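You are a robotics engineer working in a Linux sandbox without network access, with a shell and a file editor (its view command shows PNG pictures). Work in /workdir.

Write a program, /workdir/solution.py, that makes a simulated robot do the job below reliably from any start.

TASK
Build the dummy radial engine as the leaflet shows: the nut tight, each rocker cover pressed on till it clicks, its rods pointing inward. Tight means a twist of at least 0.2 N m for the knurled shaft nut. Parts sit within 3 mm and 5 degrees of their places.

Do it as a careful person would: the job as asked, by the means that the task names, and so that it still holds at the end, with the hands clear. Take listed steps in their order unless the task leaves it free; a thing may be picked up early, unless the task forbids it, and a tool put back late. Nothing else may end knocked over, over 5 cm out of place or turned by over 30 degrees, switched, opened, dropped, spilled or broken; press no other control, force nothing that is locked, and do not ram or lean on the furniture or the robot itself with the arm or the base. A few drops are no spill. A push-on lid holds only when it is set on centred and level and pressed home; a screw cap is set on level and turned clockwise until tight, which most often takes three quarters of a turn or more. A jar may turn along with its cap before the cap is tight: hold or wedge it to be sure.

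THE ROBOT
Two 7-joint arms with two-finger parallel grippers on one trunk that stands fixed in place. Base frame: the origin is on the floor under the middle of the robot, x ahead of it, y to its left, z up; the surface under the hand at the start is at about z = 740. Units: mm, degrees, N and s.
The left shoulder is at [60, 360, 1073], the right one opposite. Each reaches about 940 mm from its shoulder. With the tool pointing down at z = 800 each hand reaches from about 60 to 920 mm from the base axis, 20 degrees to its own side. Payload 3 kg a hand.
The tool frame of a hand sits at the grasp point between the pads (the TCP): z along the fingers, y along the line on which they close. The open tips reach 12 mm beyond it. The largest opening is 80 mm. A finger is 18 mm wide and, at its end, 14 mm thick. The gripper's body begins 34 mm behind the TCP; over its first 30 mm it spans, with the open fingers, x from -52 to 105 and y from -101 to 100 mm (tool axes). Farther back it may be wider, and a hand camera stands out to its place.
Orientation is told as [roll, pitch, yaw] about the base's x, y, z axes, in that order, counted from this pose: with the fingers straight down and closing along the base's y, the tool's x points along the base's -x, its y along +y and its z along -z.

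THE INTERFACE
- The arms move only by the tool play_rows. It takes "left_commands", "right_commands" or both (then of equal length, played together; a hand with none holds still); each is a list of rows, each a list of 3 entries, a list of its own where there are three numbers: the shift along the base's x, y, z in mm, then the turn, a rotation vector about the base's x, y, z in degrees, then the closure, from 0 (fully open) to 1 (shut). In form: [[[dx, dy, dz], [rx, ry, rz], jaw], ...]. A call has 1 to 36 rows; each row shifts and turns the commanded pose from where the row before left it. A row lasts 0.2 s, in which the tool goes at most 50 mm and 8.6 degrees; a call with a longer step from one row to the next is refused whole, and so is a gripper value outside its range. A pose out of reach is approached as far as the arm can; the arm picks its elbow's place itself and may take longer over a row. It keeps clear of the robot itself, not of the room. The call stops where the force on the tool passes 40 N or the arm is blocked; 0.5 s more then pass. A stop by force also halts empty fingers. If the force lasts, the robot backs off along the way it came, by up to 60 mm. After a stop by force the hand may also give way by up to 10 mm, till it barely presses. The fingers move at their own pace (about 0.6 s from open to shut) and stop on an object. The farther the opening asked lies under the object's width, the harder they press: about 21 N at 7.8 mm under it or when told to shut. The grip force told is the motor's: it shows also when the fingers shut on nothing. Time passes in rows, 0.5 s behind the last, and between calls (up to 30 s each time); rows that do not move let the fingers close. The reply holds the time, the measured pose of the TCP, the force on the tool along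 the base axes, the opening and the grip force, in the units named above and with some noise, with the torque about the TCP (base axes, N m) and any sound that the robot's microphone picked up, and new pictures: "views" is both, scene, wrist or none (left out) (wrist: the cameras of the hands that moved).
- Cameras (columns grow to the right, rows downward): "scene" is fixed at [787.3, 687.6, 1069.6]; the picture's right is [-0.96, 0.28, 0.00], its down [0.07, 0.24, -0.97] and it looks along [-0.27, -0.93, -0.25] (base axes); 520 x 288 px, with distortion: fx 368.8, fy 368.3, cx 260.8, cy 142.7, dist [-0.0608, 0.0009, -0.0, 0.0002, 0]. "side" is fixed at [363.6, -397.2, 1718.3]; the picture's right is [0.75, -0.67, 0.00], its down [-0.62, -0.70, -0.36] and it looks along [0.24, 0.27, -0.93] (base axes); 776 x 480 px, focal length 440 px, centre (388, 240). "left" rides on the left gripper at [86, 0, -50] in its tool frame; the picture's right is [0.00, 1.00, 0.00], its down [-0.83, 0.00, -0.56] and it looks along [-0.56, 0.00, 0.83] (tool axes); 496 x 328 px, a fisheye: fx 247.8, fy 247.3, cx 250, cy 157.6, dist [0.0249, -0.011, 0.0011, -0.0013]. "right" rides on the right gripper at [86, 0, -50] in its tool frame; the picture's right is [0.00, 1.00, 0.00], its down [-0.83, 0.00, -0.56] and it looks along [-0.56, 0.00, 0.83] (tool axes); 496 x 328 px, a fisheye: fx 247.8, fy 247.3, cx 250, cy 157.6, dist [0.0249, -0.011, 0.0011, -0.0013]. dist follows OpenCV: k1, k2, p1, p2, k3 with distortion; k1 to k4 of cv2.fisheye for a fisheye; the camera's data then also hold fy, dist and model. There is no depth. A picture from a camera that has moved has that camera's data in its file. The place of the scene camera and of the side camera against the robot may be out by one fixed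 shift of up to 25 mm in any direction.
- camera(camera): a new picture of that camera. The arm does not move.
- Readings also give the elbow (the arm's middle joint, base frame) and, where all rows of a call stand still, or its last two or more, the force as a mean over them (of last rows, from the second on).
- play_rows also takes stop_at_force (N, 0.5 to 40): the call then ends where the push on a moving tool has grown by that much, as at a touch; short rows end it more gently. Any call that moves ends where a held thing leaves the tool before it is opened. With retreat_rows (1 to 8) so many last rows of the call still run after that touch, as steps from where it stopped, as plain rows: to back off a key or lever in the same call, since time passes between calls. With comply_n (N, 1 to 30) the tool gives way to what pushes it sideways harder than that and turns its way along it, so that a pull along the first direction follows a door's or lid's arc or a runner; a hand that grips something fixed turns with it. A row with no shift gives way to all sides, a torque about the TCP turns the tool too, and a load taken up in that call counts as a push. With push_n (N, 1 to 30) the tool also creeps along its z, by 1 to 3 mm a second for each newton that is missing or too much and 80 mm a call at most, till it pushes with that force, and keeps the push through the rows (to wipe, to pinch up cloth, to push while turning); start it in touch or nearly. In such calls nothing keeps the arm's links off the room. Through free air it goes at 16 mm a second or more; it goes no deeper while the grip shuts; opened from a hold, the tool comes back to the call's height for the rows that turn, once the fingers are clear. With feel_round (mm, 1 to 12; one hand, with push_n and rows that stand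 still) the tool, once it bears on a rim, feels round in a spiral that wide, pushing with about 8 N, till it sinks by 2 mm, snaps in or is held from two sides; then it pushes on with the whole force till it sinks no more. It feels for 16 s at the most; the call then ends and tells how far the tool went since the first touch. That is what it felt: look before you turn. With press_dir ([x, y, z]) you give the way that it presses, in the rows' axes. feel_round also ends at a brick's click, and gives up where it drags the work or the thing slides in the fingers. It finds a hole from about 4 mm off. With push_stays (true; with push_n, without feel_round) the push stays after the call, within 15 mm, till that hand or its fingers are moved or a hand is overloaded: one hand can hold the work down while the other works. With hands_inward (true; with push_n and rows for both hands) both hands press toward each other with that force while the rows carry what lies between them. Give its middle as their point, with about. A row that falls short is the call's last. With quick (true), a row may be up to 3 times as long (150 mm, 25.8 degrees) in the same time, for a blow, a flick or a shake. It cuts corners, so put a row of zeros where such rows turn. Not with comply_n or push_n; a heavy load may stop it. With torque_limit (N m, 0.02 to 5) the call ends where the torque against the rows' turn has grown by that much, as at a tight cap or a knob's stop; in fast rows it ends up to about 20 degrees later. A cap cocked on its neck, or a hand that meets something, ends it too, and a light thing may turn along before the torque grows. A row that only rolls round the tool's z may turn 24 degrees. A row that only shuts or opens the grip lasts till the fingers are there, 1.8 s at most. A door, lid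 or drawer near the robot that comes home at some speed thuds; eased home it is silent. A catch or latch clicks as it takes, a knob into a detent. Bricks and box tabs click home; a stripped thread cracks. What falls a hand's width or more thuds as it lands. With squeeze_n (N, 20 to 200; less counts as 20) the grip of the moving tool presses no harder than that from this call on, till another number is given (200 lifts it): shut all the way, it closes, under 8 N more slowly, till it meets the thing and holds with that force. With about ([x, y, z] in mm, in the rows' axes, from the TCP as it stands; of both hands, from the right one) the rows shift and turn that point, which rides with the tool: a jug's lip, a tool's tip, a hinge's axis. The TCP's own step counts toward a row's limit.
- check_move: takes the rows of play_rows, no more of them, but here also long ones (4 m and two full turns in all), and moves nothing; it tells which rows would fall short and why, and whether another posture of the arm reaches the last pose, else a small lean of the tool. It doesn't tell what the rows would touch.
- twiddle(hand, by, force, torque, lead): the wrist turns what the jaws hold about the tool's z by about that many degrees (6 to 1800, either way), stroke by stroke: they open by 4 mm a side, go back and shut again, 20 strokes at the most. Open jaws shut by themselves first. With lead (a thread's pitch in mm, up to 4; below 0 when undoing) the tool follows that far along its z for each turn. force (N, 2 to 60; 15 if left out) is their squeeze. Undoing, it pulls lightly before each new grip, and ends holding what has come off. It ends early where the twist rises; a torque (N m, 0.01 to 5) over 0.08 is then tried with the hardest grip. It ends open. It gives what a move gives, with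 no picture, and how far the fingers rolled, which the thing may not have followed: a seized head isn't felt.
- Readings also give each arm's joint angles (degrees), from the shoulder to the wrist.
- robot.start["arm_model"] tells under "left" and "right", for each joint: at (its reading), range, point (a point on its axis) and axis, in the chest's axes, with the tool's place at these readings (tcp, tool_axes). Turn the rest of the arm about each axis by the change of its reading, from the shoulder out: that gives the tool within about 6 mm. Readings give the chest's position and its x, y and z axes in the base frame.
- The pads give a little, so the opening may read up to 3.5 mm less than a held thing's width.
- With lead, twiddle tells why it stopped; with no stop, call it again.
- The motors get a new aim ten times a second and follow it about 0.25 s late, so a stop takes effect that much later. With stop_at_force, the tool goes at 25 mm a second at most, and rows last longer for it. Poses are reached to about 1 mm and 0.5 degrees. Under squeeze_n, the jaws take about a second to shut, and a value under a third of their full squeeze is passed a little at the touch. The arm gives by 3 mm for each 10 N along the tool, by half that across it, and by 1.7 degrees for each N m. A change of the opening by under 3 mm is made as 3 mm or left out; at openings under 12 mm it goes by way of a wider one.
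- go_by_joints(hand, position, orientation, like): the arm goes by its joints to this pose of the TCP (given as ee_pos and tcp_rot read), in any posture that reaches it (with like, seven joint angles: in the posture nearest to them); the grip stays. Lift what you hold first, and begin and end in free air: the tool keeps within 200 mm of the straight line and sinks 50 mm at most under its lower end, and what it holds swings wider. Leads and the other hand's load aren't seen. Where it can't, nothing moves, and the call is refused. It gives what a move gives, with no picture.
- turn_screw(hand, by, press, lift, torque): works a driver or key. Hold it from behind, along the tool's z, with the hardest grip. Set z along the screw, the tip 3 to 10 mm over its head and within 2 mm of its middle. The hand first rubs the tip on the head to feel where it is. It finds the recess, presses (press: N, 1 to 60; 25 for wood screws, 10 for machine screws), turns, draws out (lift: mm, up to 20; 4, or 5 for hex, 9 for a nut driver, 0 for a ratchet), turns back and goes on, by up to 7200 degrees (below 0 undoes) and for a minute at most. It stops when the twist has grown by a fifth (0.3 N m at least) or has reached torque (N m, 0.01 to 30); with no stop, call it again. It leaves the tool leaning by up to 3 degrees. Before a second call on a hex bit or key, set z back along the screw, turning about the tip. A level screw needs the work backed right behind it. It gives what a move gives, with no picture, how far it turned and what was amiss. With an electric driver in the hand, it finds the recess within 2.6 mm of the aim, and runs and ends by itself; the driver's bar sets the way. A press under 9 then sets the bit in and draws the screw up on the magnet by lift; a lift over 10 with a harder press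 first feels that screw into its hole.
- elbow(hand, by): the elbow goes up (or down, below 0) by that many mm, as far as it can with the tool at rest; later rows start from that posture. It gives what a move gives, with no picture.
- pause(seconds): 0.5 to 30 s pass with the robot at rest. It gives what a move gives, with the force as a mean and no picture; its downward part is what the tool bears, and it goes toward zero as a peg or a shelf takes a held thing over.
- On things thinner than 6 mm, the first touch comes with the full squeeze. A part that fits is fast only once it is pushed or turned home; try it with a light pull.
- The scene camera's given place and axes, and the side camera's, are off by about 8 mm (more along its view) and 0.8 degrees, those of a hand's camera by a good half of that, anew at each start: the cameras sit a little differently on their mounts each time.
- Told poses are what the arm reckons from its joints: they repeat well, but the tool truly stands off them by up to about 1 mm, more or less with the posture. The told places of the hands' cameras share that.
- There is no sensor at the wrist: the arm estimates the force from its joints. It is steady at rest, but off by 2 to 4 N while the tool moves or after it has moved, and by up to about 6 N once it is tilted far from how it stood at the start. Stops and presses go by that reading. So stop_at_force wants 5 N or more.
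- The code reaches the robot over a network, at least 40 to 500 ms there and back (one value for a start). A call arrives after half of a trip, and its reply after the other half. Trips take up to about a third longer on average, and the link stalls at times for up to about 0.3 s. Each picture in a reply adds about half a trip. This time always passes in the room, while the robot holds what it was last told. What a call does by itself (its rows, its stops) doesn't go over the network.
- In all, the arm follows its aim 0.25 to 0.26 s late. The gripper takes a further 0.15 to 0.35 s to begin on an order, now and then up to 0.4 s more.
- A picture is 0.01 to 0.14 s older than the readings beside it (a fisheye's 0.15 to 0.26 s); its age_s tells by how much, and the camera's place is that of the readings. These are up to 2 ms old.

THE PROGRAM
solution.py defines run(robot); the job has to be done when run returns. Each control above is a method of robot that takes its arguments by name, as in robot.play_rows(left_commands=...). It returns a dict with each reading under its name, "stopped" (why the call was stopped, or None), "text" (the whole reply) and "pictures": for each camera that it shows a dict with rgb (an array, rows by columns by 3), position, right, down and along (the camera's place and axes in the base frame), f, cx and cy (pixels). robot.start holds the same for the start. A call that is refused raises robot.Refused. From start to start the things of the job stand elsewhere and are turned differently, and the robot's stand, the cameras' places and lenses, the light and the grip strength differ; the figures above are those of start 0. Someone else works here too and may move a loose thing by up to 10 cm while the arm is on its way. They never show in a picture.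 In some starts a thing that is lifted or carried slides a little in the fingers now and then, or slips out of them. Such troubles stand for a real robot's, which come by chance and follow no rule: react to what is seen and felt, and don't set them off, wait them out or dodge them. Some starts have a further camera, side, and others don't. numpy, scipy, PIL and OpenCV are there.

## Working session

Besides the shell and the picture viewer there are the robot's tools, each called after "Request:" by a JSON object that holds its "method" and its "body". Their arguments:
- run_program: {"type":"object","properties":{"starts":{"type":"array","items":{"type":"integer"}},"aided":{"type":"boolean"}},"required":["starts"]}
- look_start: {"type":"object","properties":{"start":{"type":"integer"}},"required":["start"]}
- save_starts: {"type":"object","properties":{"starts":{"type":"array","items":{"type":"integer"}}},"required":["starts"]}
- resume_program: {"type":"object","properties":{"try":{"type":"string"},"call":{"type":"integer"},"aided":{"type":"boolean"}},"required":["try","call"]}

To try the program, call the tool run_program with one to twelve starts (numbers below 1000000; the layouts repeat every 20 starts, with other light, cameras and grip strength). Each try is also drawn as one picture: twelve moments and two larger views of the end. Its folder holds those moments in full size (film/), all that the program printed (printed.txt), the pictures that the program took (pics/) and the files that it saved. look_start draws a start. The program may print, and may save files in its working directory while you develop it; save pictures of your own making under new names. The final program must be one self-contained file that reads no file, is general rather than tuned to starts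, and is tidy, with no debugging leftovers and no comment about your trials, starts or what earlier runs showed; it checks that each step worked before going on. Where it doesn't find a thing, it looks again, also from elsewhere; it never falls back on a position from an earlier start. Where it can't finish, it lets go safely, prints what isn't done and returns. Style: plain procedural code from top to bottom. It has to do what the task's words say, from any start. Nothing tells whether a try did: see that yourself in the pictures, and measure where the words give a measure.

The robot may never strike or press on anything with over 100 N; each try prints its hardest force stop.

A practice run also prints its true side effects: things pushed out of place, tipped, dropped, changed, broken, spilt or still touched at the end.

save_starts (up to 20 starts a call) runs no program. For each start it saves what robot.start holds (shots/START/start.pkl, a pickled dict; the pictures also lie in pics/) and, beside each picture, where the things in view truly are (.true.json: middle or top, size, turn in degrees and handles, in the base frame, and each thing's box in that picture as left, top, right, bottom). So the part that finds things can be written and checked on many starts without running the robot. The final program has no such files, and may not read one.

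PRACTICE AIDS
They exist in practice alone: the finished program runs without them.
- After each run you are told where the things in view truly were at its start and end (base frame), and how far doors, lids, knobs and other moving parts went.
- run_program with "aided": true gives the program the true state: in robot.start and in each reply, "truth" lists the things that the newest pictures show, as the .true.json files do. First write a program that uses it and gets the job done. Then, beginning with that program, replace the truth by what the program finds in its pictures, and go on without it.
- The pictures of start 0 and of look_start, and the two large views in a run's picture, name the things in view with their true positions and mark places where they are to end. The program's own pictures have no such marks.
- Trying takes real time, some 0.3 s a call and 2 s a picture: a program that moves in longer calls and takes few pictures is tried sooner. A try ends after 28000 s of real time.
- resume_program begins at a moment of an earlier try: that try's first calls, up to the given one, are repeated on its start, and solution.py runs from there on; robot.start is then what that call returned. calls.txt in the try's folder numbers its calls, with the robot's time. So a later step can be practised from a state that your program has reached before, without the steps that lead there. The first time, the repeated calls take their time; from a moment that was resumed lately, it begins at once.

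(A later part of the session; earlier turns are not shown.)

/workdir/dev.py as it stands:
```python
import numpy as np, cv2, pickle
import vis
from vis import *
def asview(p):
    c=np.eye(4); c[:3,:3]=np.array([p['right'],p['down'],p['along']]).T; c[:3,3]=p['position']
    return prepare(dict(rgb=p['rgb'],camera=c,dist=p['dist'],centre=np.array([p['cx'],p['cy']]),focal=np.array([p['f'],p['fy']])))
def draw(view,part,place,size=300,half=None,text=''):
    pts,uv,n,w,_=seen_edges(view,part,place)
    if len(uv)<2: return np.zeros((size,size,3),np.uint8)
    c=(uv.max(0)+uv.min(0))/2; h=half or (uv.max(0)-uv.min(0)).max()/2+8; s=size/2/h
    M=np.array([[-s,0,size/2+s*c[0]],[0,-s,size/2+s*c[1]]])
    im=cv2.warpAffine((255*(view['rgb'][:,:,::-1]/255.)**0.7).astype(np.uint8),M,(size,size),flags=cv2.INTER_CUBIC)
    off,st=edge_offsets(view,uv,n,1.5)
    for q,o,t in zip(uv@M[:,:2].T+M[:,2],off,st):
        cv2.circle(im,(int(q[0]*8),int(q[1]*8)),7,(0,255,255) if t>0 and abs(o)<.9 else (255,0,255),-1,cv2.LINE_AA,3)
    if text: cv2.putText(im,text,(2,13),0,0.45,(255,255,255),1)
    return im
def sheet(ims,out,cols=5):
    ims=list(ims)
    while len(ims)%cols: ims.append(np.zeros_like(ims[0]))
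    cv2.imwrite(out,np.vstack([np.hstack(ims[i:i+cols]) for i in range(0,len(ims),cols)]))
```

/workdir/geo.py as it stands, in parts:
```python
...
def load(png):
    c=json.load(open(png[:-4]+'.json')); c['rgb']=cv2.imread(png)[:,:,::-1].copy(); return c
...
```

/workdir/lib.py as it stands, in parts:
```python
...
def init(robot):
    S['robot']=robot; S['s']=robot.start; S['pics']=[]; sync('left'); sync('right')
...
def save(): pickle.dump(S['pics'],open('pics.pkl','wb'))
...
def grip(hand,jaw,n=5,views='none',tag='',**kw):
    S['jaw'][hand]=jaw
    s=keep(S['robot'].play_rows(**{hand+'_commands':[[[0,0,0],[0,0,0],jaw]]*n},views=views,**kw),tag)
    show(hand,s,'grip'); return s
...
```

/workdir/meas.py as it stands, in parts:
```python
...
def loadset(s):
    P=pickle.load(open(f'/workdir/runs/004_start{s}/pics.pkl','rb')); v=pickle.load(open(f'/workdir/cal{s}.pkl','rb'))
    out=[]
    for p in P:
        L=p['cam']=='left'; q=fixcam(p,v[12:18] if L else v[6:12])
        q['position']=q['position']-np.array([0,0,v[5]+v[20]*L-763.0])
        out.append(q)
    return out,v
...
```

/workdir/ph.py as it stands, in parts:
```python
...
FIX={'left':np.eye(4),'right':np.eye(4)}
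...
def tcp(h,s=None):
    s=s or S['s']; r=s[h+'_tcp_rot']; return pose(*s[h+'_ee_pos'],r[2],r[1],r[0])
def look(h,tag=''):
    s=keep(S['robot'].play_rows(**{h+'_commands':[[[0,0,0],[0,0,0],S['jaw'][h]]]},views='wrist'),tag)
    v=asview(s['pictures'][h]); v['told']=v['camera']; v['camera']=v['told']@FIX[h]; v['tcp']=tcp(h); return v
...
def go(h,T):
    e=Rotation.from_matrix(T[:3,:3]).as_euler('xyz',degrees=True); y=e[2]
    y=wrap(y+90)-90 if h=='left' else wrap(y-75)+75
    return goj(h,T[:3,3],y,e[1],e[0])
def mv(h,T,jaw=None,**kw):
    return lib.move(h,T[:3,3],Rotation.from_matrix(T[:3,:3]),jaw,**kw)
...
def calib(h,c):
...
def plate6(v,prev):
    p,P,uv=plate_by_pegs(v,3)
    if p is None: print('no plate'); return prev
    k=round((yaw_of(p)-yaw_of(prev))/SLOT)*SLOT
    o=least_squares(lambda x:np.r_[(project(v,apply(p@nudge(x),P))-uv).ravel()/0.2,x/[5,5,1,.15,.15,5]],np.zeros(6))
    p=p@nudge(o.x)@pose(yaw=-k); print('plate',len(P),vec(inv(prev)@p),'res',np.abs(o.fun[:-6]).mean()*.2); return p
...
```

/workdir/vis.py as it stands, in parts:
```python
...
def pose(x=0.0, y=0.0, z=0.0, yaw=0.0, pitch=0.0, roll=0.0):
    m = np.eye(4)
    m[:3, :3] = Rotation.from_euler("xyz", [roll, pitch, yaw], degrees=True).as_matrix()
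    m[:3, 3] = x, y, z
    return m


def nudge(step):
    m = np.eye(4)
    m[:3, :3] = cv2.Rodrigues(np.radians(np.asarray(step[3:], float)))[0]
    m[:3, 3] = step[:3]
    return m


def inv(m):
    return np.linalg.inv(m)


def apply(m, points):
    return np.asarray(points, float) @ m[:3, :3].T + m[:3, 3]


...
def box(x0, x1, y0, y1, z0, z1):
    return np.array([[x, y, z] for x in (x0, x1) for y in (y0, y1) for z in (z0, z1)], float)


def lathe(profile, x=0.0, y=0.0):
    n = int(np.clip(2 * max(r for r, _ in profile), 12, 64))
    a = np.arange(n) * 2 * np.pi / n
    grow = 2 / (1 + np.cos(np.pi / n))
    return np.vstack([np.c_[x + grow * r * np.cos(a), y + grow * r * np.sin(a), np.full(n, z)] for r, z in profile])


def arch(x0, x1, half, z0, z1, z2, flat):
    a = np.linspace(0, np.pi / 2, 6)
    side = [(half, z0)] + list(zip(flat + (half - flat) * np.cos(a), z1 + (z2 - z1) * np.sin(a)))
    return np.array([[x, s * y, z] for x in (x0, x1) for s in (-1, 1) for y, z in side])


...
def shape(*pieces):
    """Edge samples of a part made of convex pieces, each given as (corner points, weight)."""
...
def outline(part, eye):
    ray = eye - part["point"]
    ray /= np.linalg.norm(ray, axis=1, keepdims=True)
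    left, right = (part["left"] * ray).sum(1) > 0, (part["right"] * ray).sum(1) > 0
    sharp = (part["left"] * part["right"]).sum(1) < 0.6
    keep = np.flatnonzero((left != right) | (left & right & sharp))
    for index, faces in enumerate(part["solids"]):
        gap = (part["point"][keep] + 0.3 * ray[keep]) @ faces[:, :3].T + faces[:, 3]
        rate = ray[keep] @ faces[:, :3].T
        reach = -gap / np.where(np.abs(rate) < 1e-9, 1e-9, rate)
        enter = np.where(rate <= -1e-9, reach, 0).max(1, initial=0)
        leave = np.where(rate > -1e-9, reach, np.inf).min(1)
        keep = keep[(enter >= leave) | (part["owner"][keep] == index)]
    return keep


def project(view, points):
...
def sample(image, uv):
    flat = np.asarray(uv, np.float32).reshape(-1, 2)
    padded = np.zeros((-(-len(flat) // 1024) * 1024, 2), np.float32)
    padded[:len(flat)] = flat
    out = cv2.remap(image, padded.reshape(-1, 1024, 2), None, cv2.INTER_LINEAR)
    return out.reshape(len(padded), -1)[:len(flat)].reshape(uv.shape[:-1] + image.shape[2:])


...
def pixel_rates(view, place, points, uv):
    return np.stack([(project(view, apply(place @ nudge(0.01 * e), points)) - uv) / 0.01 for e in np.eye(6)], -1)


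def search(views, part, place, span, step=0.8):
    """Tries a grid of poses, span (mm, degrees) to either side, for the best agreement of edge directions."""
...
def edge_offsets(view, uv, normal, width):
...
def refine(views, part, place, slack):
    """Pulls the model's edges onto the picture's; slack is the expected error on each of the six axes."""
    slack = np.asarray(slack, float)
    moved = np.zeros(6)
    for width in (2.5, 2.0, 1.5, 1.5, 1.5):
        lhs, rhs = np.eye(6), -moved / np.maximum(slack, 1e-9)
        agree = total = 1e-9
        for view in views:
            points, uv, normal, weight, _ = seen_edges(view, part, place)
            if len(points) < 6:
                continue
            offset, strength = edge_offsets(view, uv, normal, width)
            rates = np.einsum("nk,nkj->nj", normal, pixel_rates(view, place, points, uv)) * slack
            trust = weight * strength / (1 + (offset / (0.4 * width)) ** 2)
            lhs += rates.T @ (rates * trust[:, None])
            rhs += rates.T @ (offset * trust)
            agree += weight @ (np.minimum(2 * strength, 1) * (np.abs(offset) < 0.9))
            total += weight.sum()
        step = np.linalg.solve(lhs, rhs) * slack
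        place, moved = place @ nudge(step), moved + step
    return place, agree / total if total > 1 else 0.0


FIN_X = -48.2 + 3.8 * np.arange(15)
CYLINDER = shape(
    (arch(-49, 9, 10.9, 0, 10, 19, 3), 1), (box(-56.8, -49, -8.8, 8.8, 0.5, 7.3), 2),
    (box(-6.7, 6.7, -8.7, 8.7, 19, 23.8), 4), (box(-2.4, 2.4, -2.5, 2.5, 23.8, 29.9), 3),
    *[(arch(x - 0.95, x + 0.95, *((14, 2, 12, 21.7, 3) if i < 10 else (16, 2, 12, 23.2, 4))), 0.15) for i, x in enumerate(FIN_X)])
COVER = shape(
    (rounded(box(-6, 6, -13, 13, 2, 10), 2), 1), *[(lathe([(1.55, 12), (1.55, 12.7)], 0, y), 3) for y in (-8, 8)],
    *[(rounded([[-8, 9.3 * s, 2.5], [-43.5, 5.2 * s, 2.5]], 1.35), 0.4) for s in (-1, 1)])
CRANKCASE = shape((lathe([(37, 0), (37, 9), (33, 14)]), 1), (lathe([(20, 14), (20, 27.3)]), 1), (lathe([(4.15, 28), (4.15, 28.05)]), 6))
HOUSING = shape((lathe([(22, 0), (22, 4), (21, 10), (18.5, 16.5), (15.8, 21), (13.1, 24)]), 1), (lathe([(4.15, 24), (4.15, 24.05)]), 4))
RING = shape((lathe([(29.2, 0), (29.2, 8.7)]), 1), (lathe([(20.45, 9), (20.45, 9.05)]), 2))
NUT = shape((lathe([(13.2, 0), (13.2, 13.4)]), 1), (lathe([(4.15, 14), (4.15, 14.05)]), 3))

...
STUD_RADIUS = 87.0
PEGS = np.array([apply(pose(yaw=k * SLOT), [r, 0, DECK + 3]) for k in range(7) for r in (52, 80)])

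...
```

View /workdir/v/m1.png

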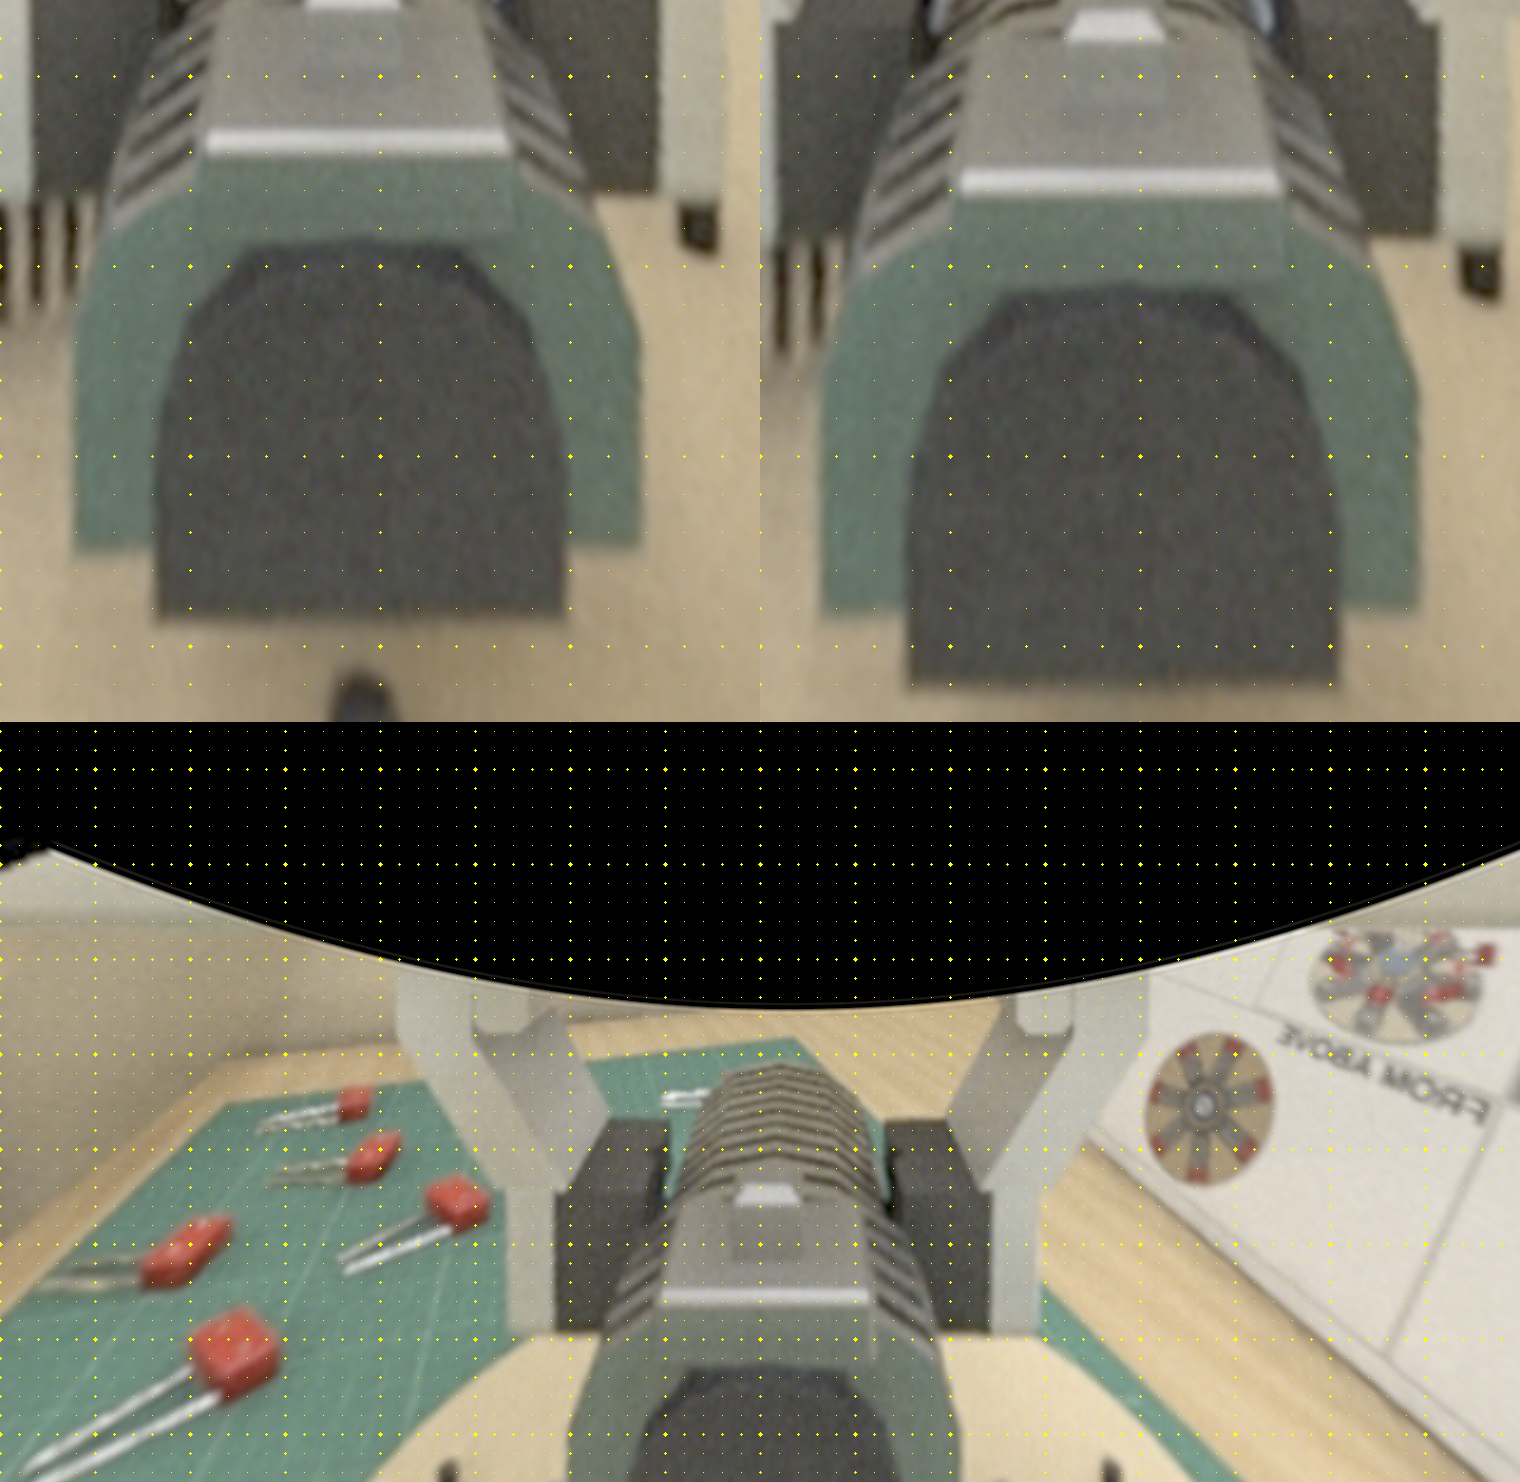

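```bash
cd /workdir; sed -i 's/a = np.linspace(0, np.pi \/ 2, 6)/a = np.radians([0, 30, 60, 90])/; s/.sum(1) < 0.6$/.sum(1) < 0.8/' vis.py
python3 - <<'E'
s=open('vis.py').read()
s=s.replace('''def arch(x0, x1, half, z0, z1, z2, flat):''','def arch(x0, x1, half, z0, z1, z2):').replace('zip(flat + (half - flat) * np.cos(a), z1','zip(half * np.cos(a), z1')
s=s.replace('(arch(-49, 9, 10.9, 0, 10, 19, 3), 1)','(arch(-49, 9, 10.9, 0, 10, 19), 1)').replace('(14, 2, 12, 21.7, 3) if i < 10 else (16, 2, 12, 23.2, 4)','(14, 2, 12, 21.7) if i < 10 else (16, 2, 12, 23.2)')
open('vis.py','w').write(s)
E
cat > shp.py <<'E'
from dev import *
def bind(pieces):
    part=shape(*pieces); W=[]
    # each sample as a blend of two corners of its piece
    V=np.vstack([p for p,_ in pieces]); own=np.concatenate([[i]*len(p) for i,(p,_) in enumerate(pieces)])
    A=np.zeros((len(part['point']),len(V)))
    for n,(p,t,o) in enumerate(zip(part['point'],part['tangent'],part['owner'])):
        idx=np.flatnonzero(own==o); d=V[idx]-p; s=d@t; on=np.linalg.norm(d-s[:,None]*t,axis=1)<1e-3
        a=np.where(on&(s<0),s,-1e9).argmax(); b=np.where(on&(s>0),s,1e9).argmin()
        A[n,idx[a]]=s[b]/(s[b]-s[a]); A[n,idx[b]]=-s[a]/(s[b]-s[a])
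    return part,A
def fitshape(build,x,sig,data,its=(2.5,2,1.5,1.5,1.2)):
    names=list(x); x0=np.array([x[k] for k in names],float); x=x0.copy(); sig=np.array([sig.get(k,0.5) for k in names])
    B=lambda x:build(dict(zip(names,x)))
    P0=[d[1].copy() for d in data]; P=[p.copy() for p in P0]
    for W in its:
        part,A=bind(B(x)); V=np.vstack([p for p,_ in B(x)])
        D=np.stack([A@(np.vstack([p for p,_ in B(x+0.01*e)])-V)/0.01 for e in np.eye(len(x))],-1)
        n=len(x); L=np.diag(1/sig**2)*4; R=-(x-x0)/sig**2*4; back=[]; tot=ag=0
        for k,(v,_,slack) in enumerate(data):
            keep=outline(part,apply(inv(P[k]),v['camera'][:3,3])); pts=part['point'][keep]
            uv=project(v,apply(P[k],pts)); al=(project(v,apply(P[k],pts+0.05*part['tangent'][keep]))-uv)/0.05; sz=np.linalg.norm(al,axis=1)+1e-6
            nm=al[:,::-1]*[-1,1]/sz[:,None]; off,st=edge_offsets(v,uv,nm,W); w=part['weight'][keep]*sz*sample(v['free'],uv)
            tot+=w.sum(); ag+=w@((np.abs(off)<.5)&(st>0))
            w=w*st/(1+(off/(0.4*W))**2)
            Jp=np.einsum('nk,nkj->nj',nm,pixel_rates(v,P[k],pts,uv)); Js=np.einsum('nj,njm->nm',Jp[:,:3],D[keep])
            d=inv(P0[k])@P[k]; d=np.r_[d[:3,3],Rotation.from_matrix(d[:3,:3]).as_rotvec(degrees=True)]; pr=4/np.array(slack)**2
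            Hpp=Jp.T@(Jp*w[:,None])+np.diag(pr); Hps=Jp.T@(Js*w[:,None]); gp=Jp.T@(w*off)-pr*d; Hi=inv(Hpp)
            L+=Js.T@(Js*w[:,None])-Hps.T@Hi@Hps; R+=Js.T@(w*off)-Hps.T@Hi@gp; back.append((Hi,Hps,gp))
        dx=np.linalg.solve(L,R); x+=dx
        for k,(Hi,Hps,gp) in enumerate(back): P[k]=P[k]@nudge(Hi@(gp-Hps@dx))
        print(W,round(ag/tot,3))
    print({k:round(float(v),2) for k,v in zip(names,x)})
    return shape(*B(x)),P
def runviews(run,FIX):
    out=[]
    for p in pickle.load(open(f'/workdir/runs/{run}/pics.pkl','rb')):
        v=asview(p); v['camera']=v['camera']@FIX[p['cam']]; r=p['rpy']; v['tcp']=pose(*p['ee'],r[2],r[1],r[0]); v['tag']=p['tag']; v['opening']=p['opening']; v['cam']=p['cam']; out.append(v)
    return out
def vec(T): return np.r_[T[:3,3],Rotation.from_matrix(T[:3,:3]).as_rotvec(degrees=True)]
np.set_printoptions(linewidth=200,suppress=True,precision=2)
E
cat > tmp1.py <<'E'
from shp import *
from meas import loadset
def build(p):
    g=type('o',(),p)
    return [(arch(-49,g.end,g.cw,0,g.cz1,g.cz2),1.5),(box(g.tab,-49,-g.tw,g.tw,0.5,g.tz),2),
     (np.vstack([box(-g.hx,g.hx,-g.hy,g.hy,19,g.hz-g.hb),box(-g.hx+g.hb,g.hx-g.hb,-g.hy+g.hb,g.hy-g.hb,20,g.hz)]),2),
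     (np.vstack([box(-g.s,g.s,-g.s,g.s,g.hz,g.sz-g.sb),box(-g.st,g.st,-g.st,g.st,25,g.sz)]),1.5),
     *[(arch(g.f0+g.fp*i-g.ft,g.f0+g.fp*i+g.ft,*((g.bw,g.fz0,g.bz1,g.bz2) if i<10 else (g.fw,g.fz0,g.fz1,g.fz2))),1 if i==14 else 0.15) for i in range(15)]]
x=dict(end=9,cw=11,cz1=10.3,cz2=19,tab=-56.8,tw=8.8,tz=7.3,hx=7,hy=9,hz=24,hb=0.6,s=2.65,st=1.9,sz=30,sb=0.9,f0=-48.2,fp=3.8,ft=0.95,bw=14,fz0=2,bz1=12,bz2=21.8,fw=16,fz1=12.5,fz2=23.2)
part=shape(*build(x)); data=[]
for s,c in((19,(538.41,134.1,740,7.2)),(6,(541.87,73.89,740,-4.05))):
    for p in loadset(s)[0][30:43]: data.append((asview(p),pose(*c),[.5,.5,.3,.2,.2,.4]))
V=runviews('009_start19',{'left':nudge([3.1,-0.56,4.65,0.02,-0.13,0.28])}); G=pose(-21,0,17,180); held=[]
for i in (7,8,9,13,14,15,16,19,20,21,22):
    v=V[i]; H=v['tcp']@inv(G); H,sc=search([v],part,H,[3,2,4,0,4,0],0.5); H,q=refine([v],part,H,[2,2,2,2,2,1]); print(i,vec(G@inv(v['tcp'])@H),round(sc,2),round(q,2))
    held.append((v,H,[2,2,2,1,1,1]))
part,P=fitshape(build,x,dict(sz=.1,fw=.1,bw=.1,end=.2),data+held)
for (v,_,_),H in zip(held,P[len(data):]): print(vec(G@inv(v['tcp'])@H))
D=data+held
sheet([draw(D[i][0],part,P[i],380) for i in(1,5,7,9,26,27,28,31)],'v/m1.png',4)
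E
python3 tmp1.py
```

```text
7 [-0.44 -0.7   0.57 -0.19  0.24 -0.14] 0.5 0.66
8 [-0.49 -1.02 -2.19 -0.05 -0.25 -0.06] 0.57 0.67
9 [-0.4  -0.96 -2.22  0.06 -0.18 -0.04] 0.58 0.71
13 [ 0.55 -0.05  0.67  0.12 -0.19  0.16] 0.54 0.71
14 [-0.3  -1.23  0.74  0.29 -0.12  0.06] 0.54 0.67
15 [-0.23 -1.05  1.05  0.26 -0.12 -0.07] 0.55 0.69
16 [-0.44 -0.88  0.97  0.21 -0.11 -0.02] 0.52 0.71
19 [-0.11 -0.15  0.5  -0.1  -0.06  0.25] 0.54 0.72
20 [ 0.24 -0.14  0.65  0.   -0.12  0.41] 0.54 0.7
21 [ 0.29 -0.34  0.8   0.57 -0.22  0.35] 0.58 0.7
22 [ 0.27 -0.38  0.54  0.53 -0.08  0.47] 0.56 0.67
2.5 0.519
2 0.588
1.5 0.622
1.5 0.632
1.2 0.635
{'end': 8.71, 'cw': 10.91, 'cz1': 9.73, 'cz2': 19.05, 'tab': -56.6, 'tw': 8.68, 'tz': 7.35, 'hx': 7.02, 'hy': 8.84, 'hz': 24.45, 'hb': 0.53, 's': 2.96, 'st': 2.0, 'sz': 30.28, 'sb': 1.04, 'f0': -48.01, 'fp': 3.8, 'ft': 0.97, 'bw': 13.94, 'fz0': 1.83, 'bz1': 11.52, 'bz2': 22.11, 'fw': 15.91, 'fz1': 13.0, 'fz2': 23.74}
[-0.15 -0.67  0.47  0.15  0.48 -0.16]
[-0.25 -1.04 -2.28 -0.07  0.05 -0.07]
[-0.14 -0.96 -2.3   0.09  0.13 -0.04]
[ 0.67 -0.09  0.48  0.09  0.13  0.05]
[-0.13 -1.23  0.6   0.29  0.23  0.01]
[-0.04 -1.05  0.92  0.34  0.21 -0.01]
[-0.28 -0.86  0.81  0.2   0.25 -0.05]
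[ 0.01 -0.2   0.32  0.02  0.22  0.24]
[ 0.46 -0.16  0.5   0.23  0.14  0.25]
[ 0.5  -0.36  0.64  0.4   0.03  0.24]
[ 0.43 -0.43  0.38  0.21  0.27  0.37]
```

View /workdir/v/m1.png

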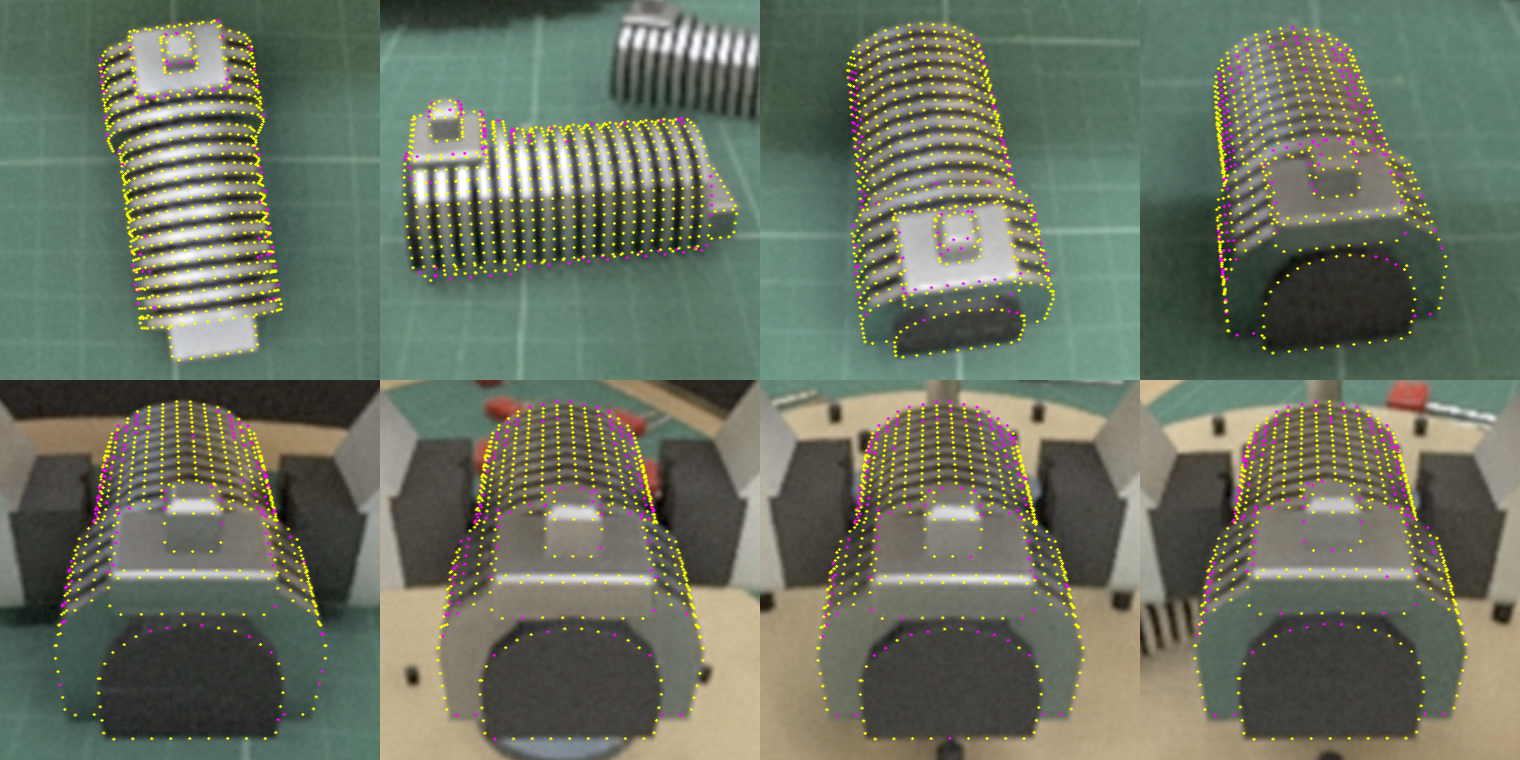

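```bash
cd /workdir; python3 - <<'E'
s=open('vis.py').read()
a=s.index('FIN_X ='); b=s.index('COVER =')
s=s[:a]+'''CYLINDER = shape(
    (arch(-49, 8.8, 10.9, 0, 9.7, 19), 1.5), (box(-56.7, -49, -8.7, 8.7, 0.5, 7.3), 2),
    (np.vstack([box(-7, 7, -8.9, 8.9, 19, 23.8), box(-6.5, 6.5, -8.4, 8.4, 19, 24.3)]), 2),
    (np.vstack([box(-3, 3, -3, 3, 24.3, 29.1), box(-2, 2, -2, 2, 24.3, 30.1)]), 1.5),
    *[(arch(3.8 * i - 49, 3.8 * i - 47, *((14, 1.8, 11.5, 22) if i < 10 else (16, 1.8, 13, 23.6))), 1 if i == 14 else 0.15) for i in range(15)])
'''+s[b:]
s=s.replace('lathe([(29.2, 0), (29.2, 8.7)])','lathe([(29.5, 0), (29.5, 8), (28.6, 9)])').replace('lathe([(13.2, 0), (13.2, 13.4)])','lathe([(13.3, 0), (13.3, 13.1), (12.5, 14)])').replace('lathe([(20, 14), (20, 27.3)])','lathe([(20, 14), (20, 27), (19, 28)])').replace('DECK + 3]','DECK + 2.9]')
open('vis.py','w').write(s)
E
tail -2 runs/009_start19/calls.txt
cat >> ph.py <<'E'
def pick(h,part,C,G,jaw,ims,ro=0):
    go(h,C@G@pose(35,0,110)); lib.grip(h,jaw,n=1); mv(h,C@G@pose(35,0,75))
    v=look(h,'pick'); C,sc=search([v],part,C,[5,5,0,0,0,5*ro]); C,q=refine([v],part,C,[2,2,0,0,0,3*ro]); print('part',vec(C),sc,q); ims.append(draw(v,part,C))
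    mv(h,C@G@pose(0,0,35)); mv(h,C@G); lib.grip(h,1.0,n=1); lib.grip(h,1.0,n=2)
    v=look(h,'held'); H,q=refine([v],part,C,[2,2,2,0.5,2,ro]); H=inv(v['tcp'])@H; print('held0',vec(G@H),q)
    mv(h,C@G@pose(0,0,140)); return H
def held(v,part,H,G,ims,ro=0):
    W,sc=search([v],part,v['tcp']@H,[3,2,4,0,4,0],0.5); W,q=refine([v],part,W,[2,2,2,1,2,ro]); H=inv(v['tcp'])@W
    print('held',vec(G@H),sc,q); ims.append(draw(v,part,W)); return H
E
cat > solution.py <<'E'
import sys; sys.path.insert(0,'/workdir')
from ph import *
def run(robot):
    sys.stdout=open('log.txt','w',buffering=1)
    st=pickle.load(open('/workdir/shots/19/start.pkl','rb')); robot.start['arm_model']=st['arm_model']
    lib.init(robot); ims=[]
    FIX['left']=nudge([3.1,-0.56,4.65,0.02,-0.13,0.28]); PL={'left':pose(558.82,-86.05,740,160.4)}
    park={'left':pose(400,330,1000),'right':pose(400,-330,1000)}
    go('left',park['left']); PL['right']=calib('right',[557,-86]); go('right',park['right'])
    for h,part,C,g,w,seat,top in(('left',CRANKCASE,pose(635,107,740),33,60,28,94),('right',RING,pose(374,-94,740),14,78,42,56),('left',HOUSING,pose(620,266,740),14,62,56,94),('right',NUT,pose(633.8,-279,740),15,45,80,94)):
        print('=====',g,seat)
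        G=pose(0,0,g); H=pick(h,part,C,G,1-w/80,ims); plate=PL[h]
        go(h,pose(*plate[:2,3],740+94+25)@G); v=look(h,'high'); plate=plate6(v,plate); H=held(v,part,H,G,ims)
        T=pose(*plate[:2,3],740+seat)@inv(H); print('target',vec(T))
        mv(h,pose(z=top-seat+3)@T); v=look(h,'hover'); print('    off',vec(inv(T)@tcp(h))); held(v,part,H,G,ims)
        if part is NUT:
            mv(h,pose(z=top-seat-5)@T,stop_at_force=6); look(h,'down'); break
        for dz in (top-seat-3,top-seat-8,(top-seat)/3,-2):
            s=mv(h,pose(z=dz)@T,stop_at_force=6); print('    off',vec(inv(T)@tcp(h)))
            if s['stopped']: break
        v=look(h,'down'); held(v,part,H,G,ims)
        lib.grip(h,1-w/80,n=3); mv(h,pose(z=40)@tcp(h)); mv(h,pose(*plate[:2,3],900)@pose(35))
        v=look(h,'after'); go(h,park[h])
    sheet(ims,'fit.png',4); lib.save()
E
```

```text
86 144.7 s play_rows
87 146.5 s play_rows
```

Request:
{"method": "resume_program", "body": {"try": "009_start19", "call": 87, "aided": true}}

```text
start 19: the program ran to its end; ended at 324 s after 102 calls; force stops 1, the hardest at 40 N; side effects: re nut is still touched; picture: runs/010_start19/film.png
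truly, at the start (base frame, mm): engine backplate middle [557.0, -86.0, 787.0], turned -84.0 degrees; finned cylinder middle [372.0, 25.0, 755.0], turned 4.0 degrees; finned cylinder middle [467.0, 69.0, 755.0], turned -19.0 degrees; finned cylinder middle [392.0, 135.0, 755.0], turned -4.0 degrees; finned cylinder middle [513.0, 131.0, 755.0], turned 7.0 degrees; finned cylinder middle [401.0, 197.0, 755.0], turned 8.0 degrees; finned cylinder middle [508.0, 237.0, 755.0], turned 27.0 degrees; finned cylinder middle [477.0, 307.0, 755.0], turned 1.0 degrees; crankcase front middle [635.0, 107.0, 754.0], turned 33.0 degrees; ignition ring middle [374.0, -94.0, 744.0], turned -55.0 degrees; gear housing middle [620.0, 266.0, 752.0], turned -169.0 degrees; rocker cover middle [402.0, -205.0, 746.0], turned -37.0 degrees; rocker cover middle [547.0, -237.0, 746.0], turned 5.0 degrees; rocker cover middle [361.0, -286.0, 746.0], turned 10.0 degrees; rocker cover middle [458.0, -275.0, 746.0], turned -32.0 degrees; rocker cover middle [412.0, -344.0, 746.0], turned 8.0 degrees
truly, at the end (base frame, mm): engine backplate middle [557.0, -86.0, 787.0], turned -84.0 degrees; finned cylinder middle [591.0, -33.0, 775.0], turned 58.0 degrees; finned cylinder middle [537.0, -27.0, 775.0], turned 109.0 degrees; finned cylinder middle [620.0, -80.0, 775.0], turned 6.0 degrees; finned cylinder middle [513.0, 131.0, 755.0], turned 7.0 degrees; finned cylinder middle [401.0, 197.0, 755.0], turned 8.0 degrees; finned cylinder middle [508.0, 237.0, 755.0], turned 27.0 degrees; finned cylinder middle [477.0, 307.0, 755.0], turned 1.0 degrees; crankcase front middle [558.0, -86.0, 782.0], turned 33.0 degrees; ignition ring middle [558.0, -86.0, 786.0], turned -55.0 degrees; gear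 housing middle [558.0, -87.0, 808.0], turned -168.0 degrees; rocker cover middle [402.0, -205.0, 746.0], turned -37.0 degrees; rocker cover middle [547.0, -237.0, 746.0], turned 5.0 degrees; rocker cover middle [361.0, -286.0, 746.0], turned 10.0 degrees; rocker cover middle [458.0, -275.0, 746.0], turned -32.0 degrees; rocker cover middle [412.0, -344.0, 746.0], turned 8.0 degrees
```

```bash
cd /workdir; grep -v -e ' J ' -e SYNC runs/010_start19/log.txt | cut -c1-170 | grep -v 'grip' ; tail -3 runs/010_start19/calls.txt
```

```text
calib [-2.94  3.8  -3.3   0.08  0.17 -0.07 -4.06  3.3   0.25] rms 0.13190319567003841 45 [557.21 -86.44 740.     0.     0.   160.3 ]
===== 33 28
l [670.0, 107.0, 848.0]-> [670.0, 106.8, 848.3] [-0.1, -0.1, 0.0] F [-2.04, 0.15, -0.25] op 59.5 0.1  182.0
part [636.65 107.57 740.     0.     0.     0.  ] 0.7415800150497528 0.8510885696701819
l [636.7, 107.6, 808.0]-> [636.8, 108.0, 808.0] [-0.1, -0.1, 0.0] F [-2.06, 0.89, -2.05] op 59.5 0.1  184.9
l [636.7, 107.6, 773.0]-> [636.4, 107.6, 772.9] [-0.1, -0.1, 0.0] F [-2.17, 0.88, -1.19] op 59.5 0.0  186.5
held0 [-0.12  0.64  0.72  0.32  0.11  0.  ] 0.8513642362841479
l [636.7, 107.6, 913.0]-> [636.9, 107.4, 912.9] [-0.1, -0.1, 0.0] F [-2.05, 0.86, -0.63] op 38.9 34.7  193.2
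plate 6 [-0.19 -0.03  0.41 -0.   -0.04 -0.08] res 0.07300944296001344
held [-0.18  0.68  0.93  0.28  0.26  0.  ] 0.6362754262864573 0.8679560694000041
target [559.04 -86.61 800.08  -0.28  -0.26  -0.  ]
l [559.0, -86.6, 869.1]-> [559.1, -86.2, 869.3] [-0.2, -0.1, 0.0] F [-1.55, 0.28, -2.04] op 38.9 34.6  197.8
    off [ 0.37  0.07 69.22  0.08  0.16  0.  ]
held [-0.02  0.61  0.96  0.38  0.28  0.  ] 0.6081223203410384 0.8388916608531367
l [559.0, -86.6, 863.1]-> [559.3, -86.4, 863.0] [-0.2, -0.1, 0.0] F [-2.13, 0.25, -0.63] op 38.9 34.7  200.7
    off [ 0.54 -0.1  62.92  0.08  0.16  0.  ]
l [559.0, -86.6, 858.1]-> [559.2, -86.4, 858.5] [-0.1, -0.1, 0.0] F [-1.73, -0.82, 0.51] op 38.9 34.7  202.1
    off [ 0.42 -0.08 58.42  0.18  0.16  0.  ]
l [559.0, -86.6, 822.1]-> [559.3, -86.3, 821.9] [-0.2, -0.1, 0.0] F [-1.87, 0.4, -1.27] op 38.9 34.9  204.8
    off [ 0.36  0.2  21.82  0.08  0.16  0.  ]
l [559.0, -86.6, 798.1]-> [559.4, -86.4, 800.9] [-0.2, -0.1, 0.0] F [-1.0, -0.2, -0.8] op 38.9 35.2 stopped in row 2 (left hand): the force on the tool passed its limit a
    off [0.36 0.2  0.82 0.08 0.16 0.  ]
held [0.14 0.62 0.46 0.3  0.27 0.  ] 0.4316985642102488 0.7929947084137572
l [559.4, -86.4, 840.9]-> [559.3, -86.5, 840.8] [-0.2, -0.1, 0.0] F [-1.74, 0.44, -1.3] op 60.0 0.0  211.8
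l [594.0, -86.1, 900.0]-> [593.9, -85.6, 899.4] [-0.2, -0.1, 0.0] F [-1.46, 0.43, -0.73] op 60.0 0.1  213.4
===== 14 42
r [409.0, -94.0, 829.0]-> [409.0, -93.9, 828.8] [0.1, 0.0, 0.0] F [2.13, 1.39, -0.06] op 79.9 0.1  222.6
part [373.97 -94.26 740.     0.     0.     0.  ] 0.9354402720927786 0.9065858582436095
r [374.0, -94.3, 789.0]-> [374.2, -94.3, 789.3] [0.1, 0.0, 0.0] F [2.93, 1.14, 0.56] op 79.9 0.1  225.4
r [374.0, -94.3, 754.0]-> [373.9, -94.9, 754.2] [0.1, 0.0, 0.0] F [1.39, 1.59, 0.13] op 79.9 0.1  227.1
held0 [-0.41 -0.13  0.97 -0.1  -0.44  0.  ] 0.8709890562089084
r [374.0, -94.3, 894.0]-> [373.5, -94.1, 894.0] [0.1, 0.0, 0.0] F [0.33, -0.33, -0.17] op 57.8 34.7  233.9
plate 7 [-0.2  -0.01  0.08 -0.04  0.02 -0.07] res 0.07126079253718716
held [-0.34 -0.14  0.96 -0.01 -0.56  0.  ] 0.7401080045574402 0.789311952928988
target [557.87 -86.35 795.04   0.01   0.56  -0.  ]
r [557.9, -86.4, 812.0]-> [557.7, -86.4, 812.1] [-0.2, 0.3, 0.0] F [1.63, -0.18, -1.27] op 57.8 34.4  238.9
    off [-0.44 -0.14 17.06 -0.21 -0.26  0.  ]
held [-0.22 -0.25  0.89 -0.09 -0.46  0.  ] 0.7353412384429576 0.8613150928560829
r [557.9, -86.4, 806.0]-> [557.4, -86.6, 806.2] [-0.2, 0.4, 0.0] F [0.69, 0.58, 0.97] op 57.8 34.9  241.8
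    off [-0.58 -0.24 11.16 -0.21 -0.16  0.  ]
r [557.9, -86.4, 801.0]-> [557.5, -86.4, 801.3] [-0.2, 0.3, 0.0] F [1.86, 0.56, 0.0] op 57.8 35.1  243.3
    off [-0.43 -0.05  6.26 -0.21 -0.26  0.  ]
r [557.9, -86.4, 799.7]-> [557.5, -86.3, 799.9] [-0.2, 0.3, 0.0] F [1.95, 1.41, 1.17] op 57.8 34.7  244.7
    off [-0.42  0.05  4.86 -0.21 -0.26  0.  ]
r [557.9, -86.4, 793.0]-> [557.8, -86.2, 799.9] [-0.2, 0.4, 0.0] F [0.4, 0.3, -1.7] op 57.8 35.0 stopped in row 2 (right hand): the force on the tool changed by as much a
    off [-0.12  0.15  4.86 -0.21 -0.16  0.  ]
held [-0.3  -0.37  1.01 -0.03 -0.61  0.  ] 0.7628403526425591 0.855000097671868
r [557.8, -86.2, 839.9]-> [557.5, -86.6, 839.7] [-0.1, 0.2, 0.0] F [1.51, -0.77, 0.08] op 77.8 0.2  250.7
r [592.4, -86.5, 900.0]-> [592.8, -87.1, 900.4] [-0.1, 0.1, 0.1] F [0.2, 1.37, 0.94] op 77.8 0.0  252.3
===== 14 56
l [655.0, 266.0, 829.0]-> [655.2, 265.8, 828.8] [0.2, 0.0, -0.1] F [-1.85, 0.95, -1.05] op 62.9 0.1  262.4
part [621.37 266.97 740.     0.     0.     0.  ] 0.8171326669532748 0.8682725526080678
l [621.4, 267.0, 789.0]-> [620.9, 267.2, 789.4] [0.2, 0.0, -0.1] F [-1.66, 0.28, -2.24] op 62.9 0.0  265.2
l [621.4, 267.0, 754.0]-> [621.2, 267.3, 753.7] [0.2, 0.0, -0.1] F [-1.35, -0.68, -0.64] op 62.9 0.0  266.9
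held0 [-0.01  0.41  0.56 -0.5   0.3   0.1 ] 0.8686101726863609
l [621.4, 267.0, 894.0]-> [621.7, 267.4, 894.0] [0.2, 0.0, -0.1] F [-2.57, 0.09, -0.79] op 42.2 35.1  273.4
plate 8 [-0.24 -0.03  0.23 -0.02  0.04 -0.08] res 0.09326249637082973
held [ 0.28  0.39  0.63 -0.32  0.39  0.1 ] 0.7998804962380103 0.8893776750030981
target [558.68 -86.57 809.37   0.32  -0.39  -0.1 ]
l [558.7, -86.6, 850.4]-> [558.9, -86.6, 850.2] [0.5, -0.4, -0.1] F [-1.12, 0.38, -1.22] op 42.2 34.8  278.3
    off [ 0.5   0.3  40.93  0.18 -0.01 -0.  ]
held [ 0.41  0.43  0.36 -0.11  0.48  0.1 ] 0.811791993620273 0.8963733577824672
l [558.7, -86.6, 844.4]-> [558.9, -86.7, 844.6] [0.5, -0.4, -0.1] F [-1.67, 0.49, -1.22] op 42.2 35.3  281.1
    off [ 0.46  0.07 35.23  0.18 -0.01 -0.  ]
l [558.7, -86.6, 839.4]-> [559.0, -86.7, 839.7] [0.5, -0.4, -0.1] F [-0.68, 1.44, -1.53] op 42.2 34.9  282.6
    off [ 0.53  0.04 30.33  0.18 -0.01 -0.  ]
l [558.7, -86.6, 822.0]-> [558.7, -86.5, 821.8] [0.5, -0.4, -0.1] F [-1.51, 0.4, -1.15] op 42.2 35.1  284.5
    off [ 0.1   0.14 12.43  0.18 -0.01 -0.  ]
l [558.7, -86.6, 807.4]-> [558.8, -86.6, 810.0] [0.5, -0.4, -0.1] F [-1.6, 1.0, -0.7] op 42.2 34.7 stopped in row 2 (left hand): the force on the tool changed by as much 
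    off [ 0.12 -0.02  0.63  0.18 -0.01 -0.  ]
held [-1.18  0.27  0.99 -0.87  1.61  0.1 ] 0.504328214123088 0.7505807792695207
l [558.8, -86.6, 850.0]-> [558.5, -86.7, 849.9] [0.5, -0.4, -0.1] F [-1.76, -0.58, -0.45] op 62.2 0.1  290.7
l [594.1, -86.1, 900.0]-> [593.9, -86.5, 899.8] [0.2, 0.1, -0.1] F [-1.52, 0.36, -0.12] op 62.2 0.0  292.4
===== 15 80
r [668.8, -279.0, 830.0]-> [668.8, -279.1, 829.9] [-0.1, -0.2, 0.2] F [1.68, 0.48, 0.27] op 44.9 0.0  302.5
part [ 633.28 -278.99  740.      0.      0.      0.  ] 0.87494328377761 0.7900533647398189
r [633.3, -279.0, 790.0]-> [633.0, -279.0, 789.9] [-0.1, -0.2, 0.2] F [0.58, 1.32, -0.23] op 44.9 0.2  305.4
r [633.3, -279.0, 755.0]-> [633.3, -279.1, 755.2] [-0.1, -0.2, 0.2] F [0.9, -1.15, 0.17] op 44.9 0.1  307.0
held0 [ 0.88 -0.03 -0.18  0.11 -1.5  -0.2 ] 0.9010199882491483
r [633.3, -279.0, 895.0]-> [632.8, -279.0, 895.0] [-0.1, -0.2, 0.2] F [1.36, 0.92, 0.45] op 25.9 34.9  313.6
plate 8 [ 0.44 -0.47 -0.08 -0.01  0.04 -0.05] res 0.051481852380098614
held [ 0.81 -0.14 -0.12 -0.09 -1.48 -0.2 ] 0.7078119211889013 0.8794672882925822
target [556.53 -85.74 835.13   0.09   1.48   0.2 ]
r [556.5, -85.7, 852.1]-> [556.6, -85.9, 851.8] [0.2, 1.3, 0.1] F [0.6, 0.57, 0.43] op 25.9 34.9  319.5
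    off [-0.37 -0.13 16.86  0.11 -0.18 -0.1 ]
held [ 1.62  0.13 -0.89 -0.07 -1.98 -0.2 ] 0.7248672826503727 0.845408931097915
r [556.5, -85.7, 844.1]-> [556.9, -86.1, 844.2] [0.2, 1.2, 0.1] F [2.22, -1.15, 0.68] op 25.9 35.0  322.4
187 320.5 s play_rows
188 322.4 s play_rows
189 323.4 s play_rows
```

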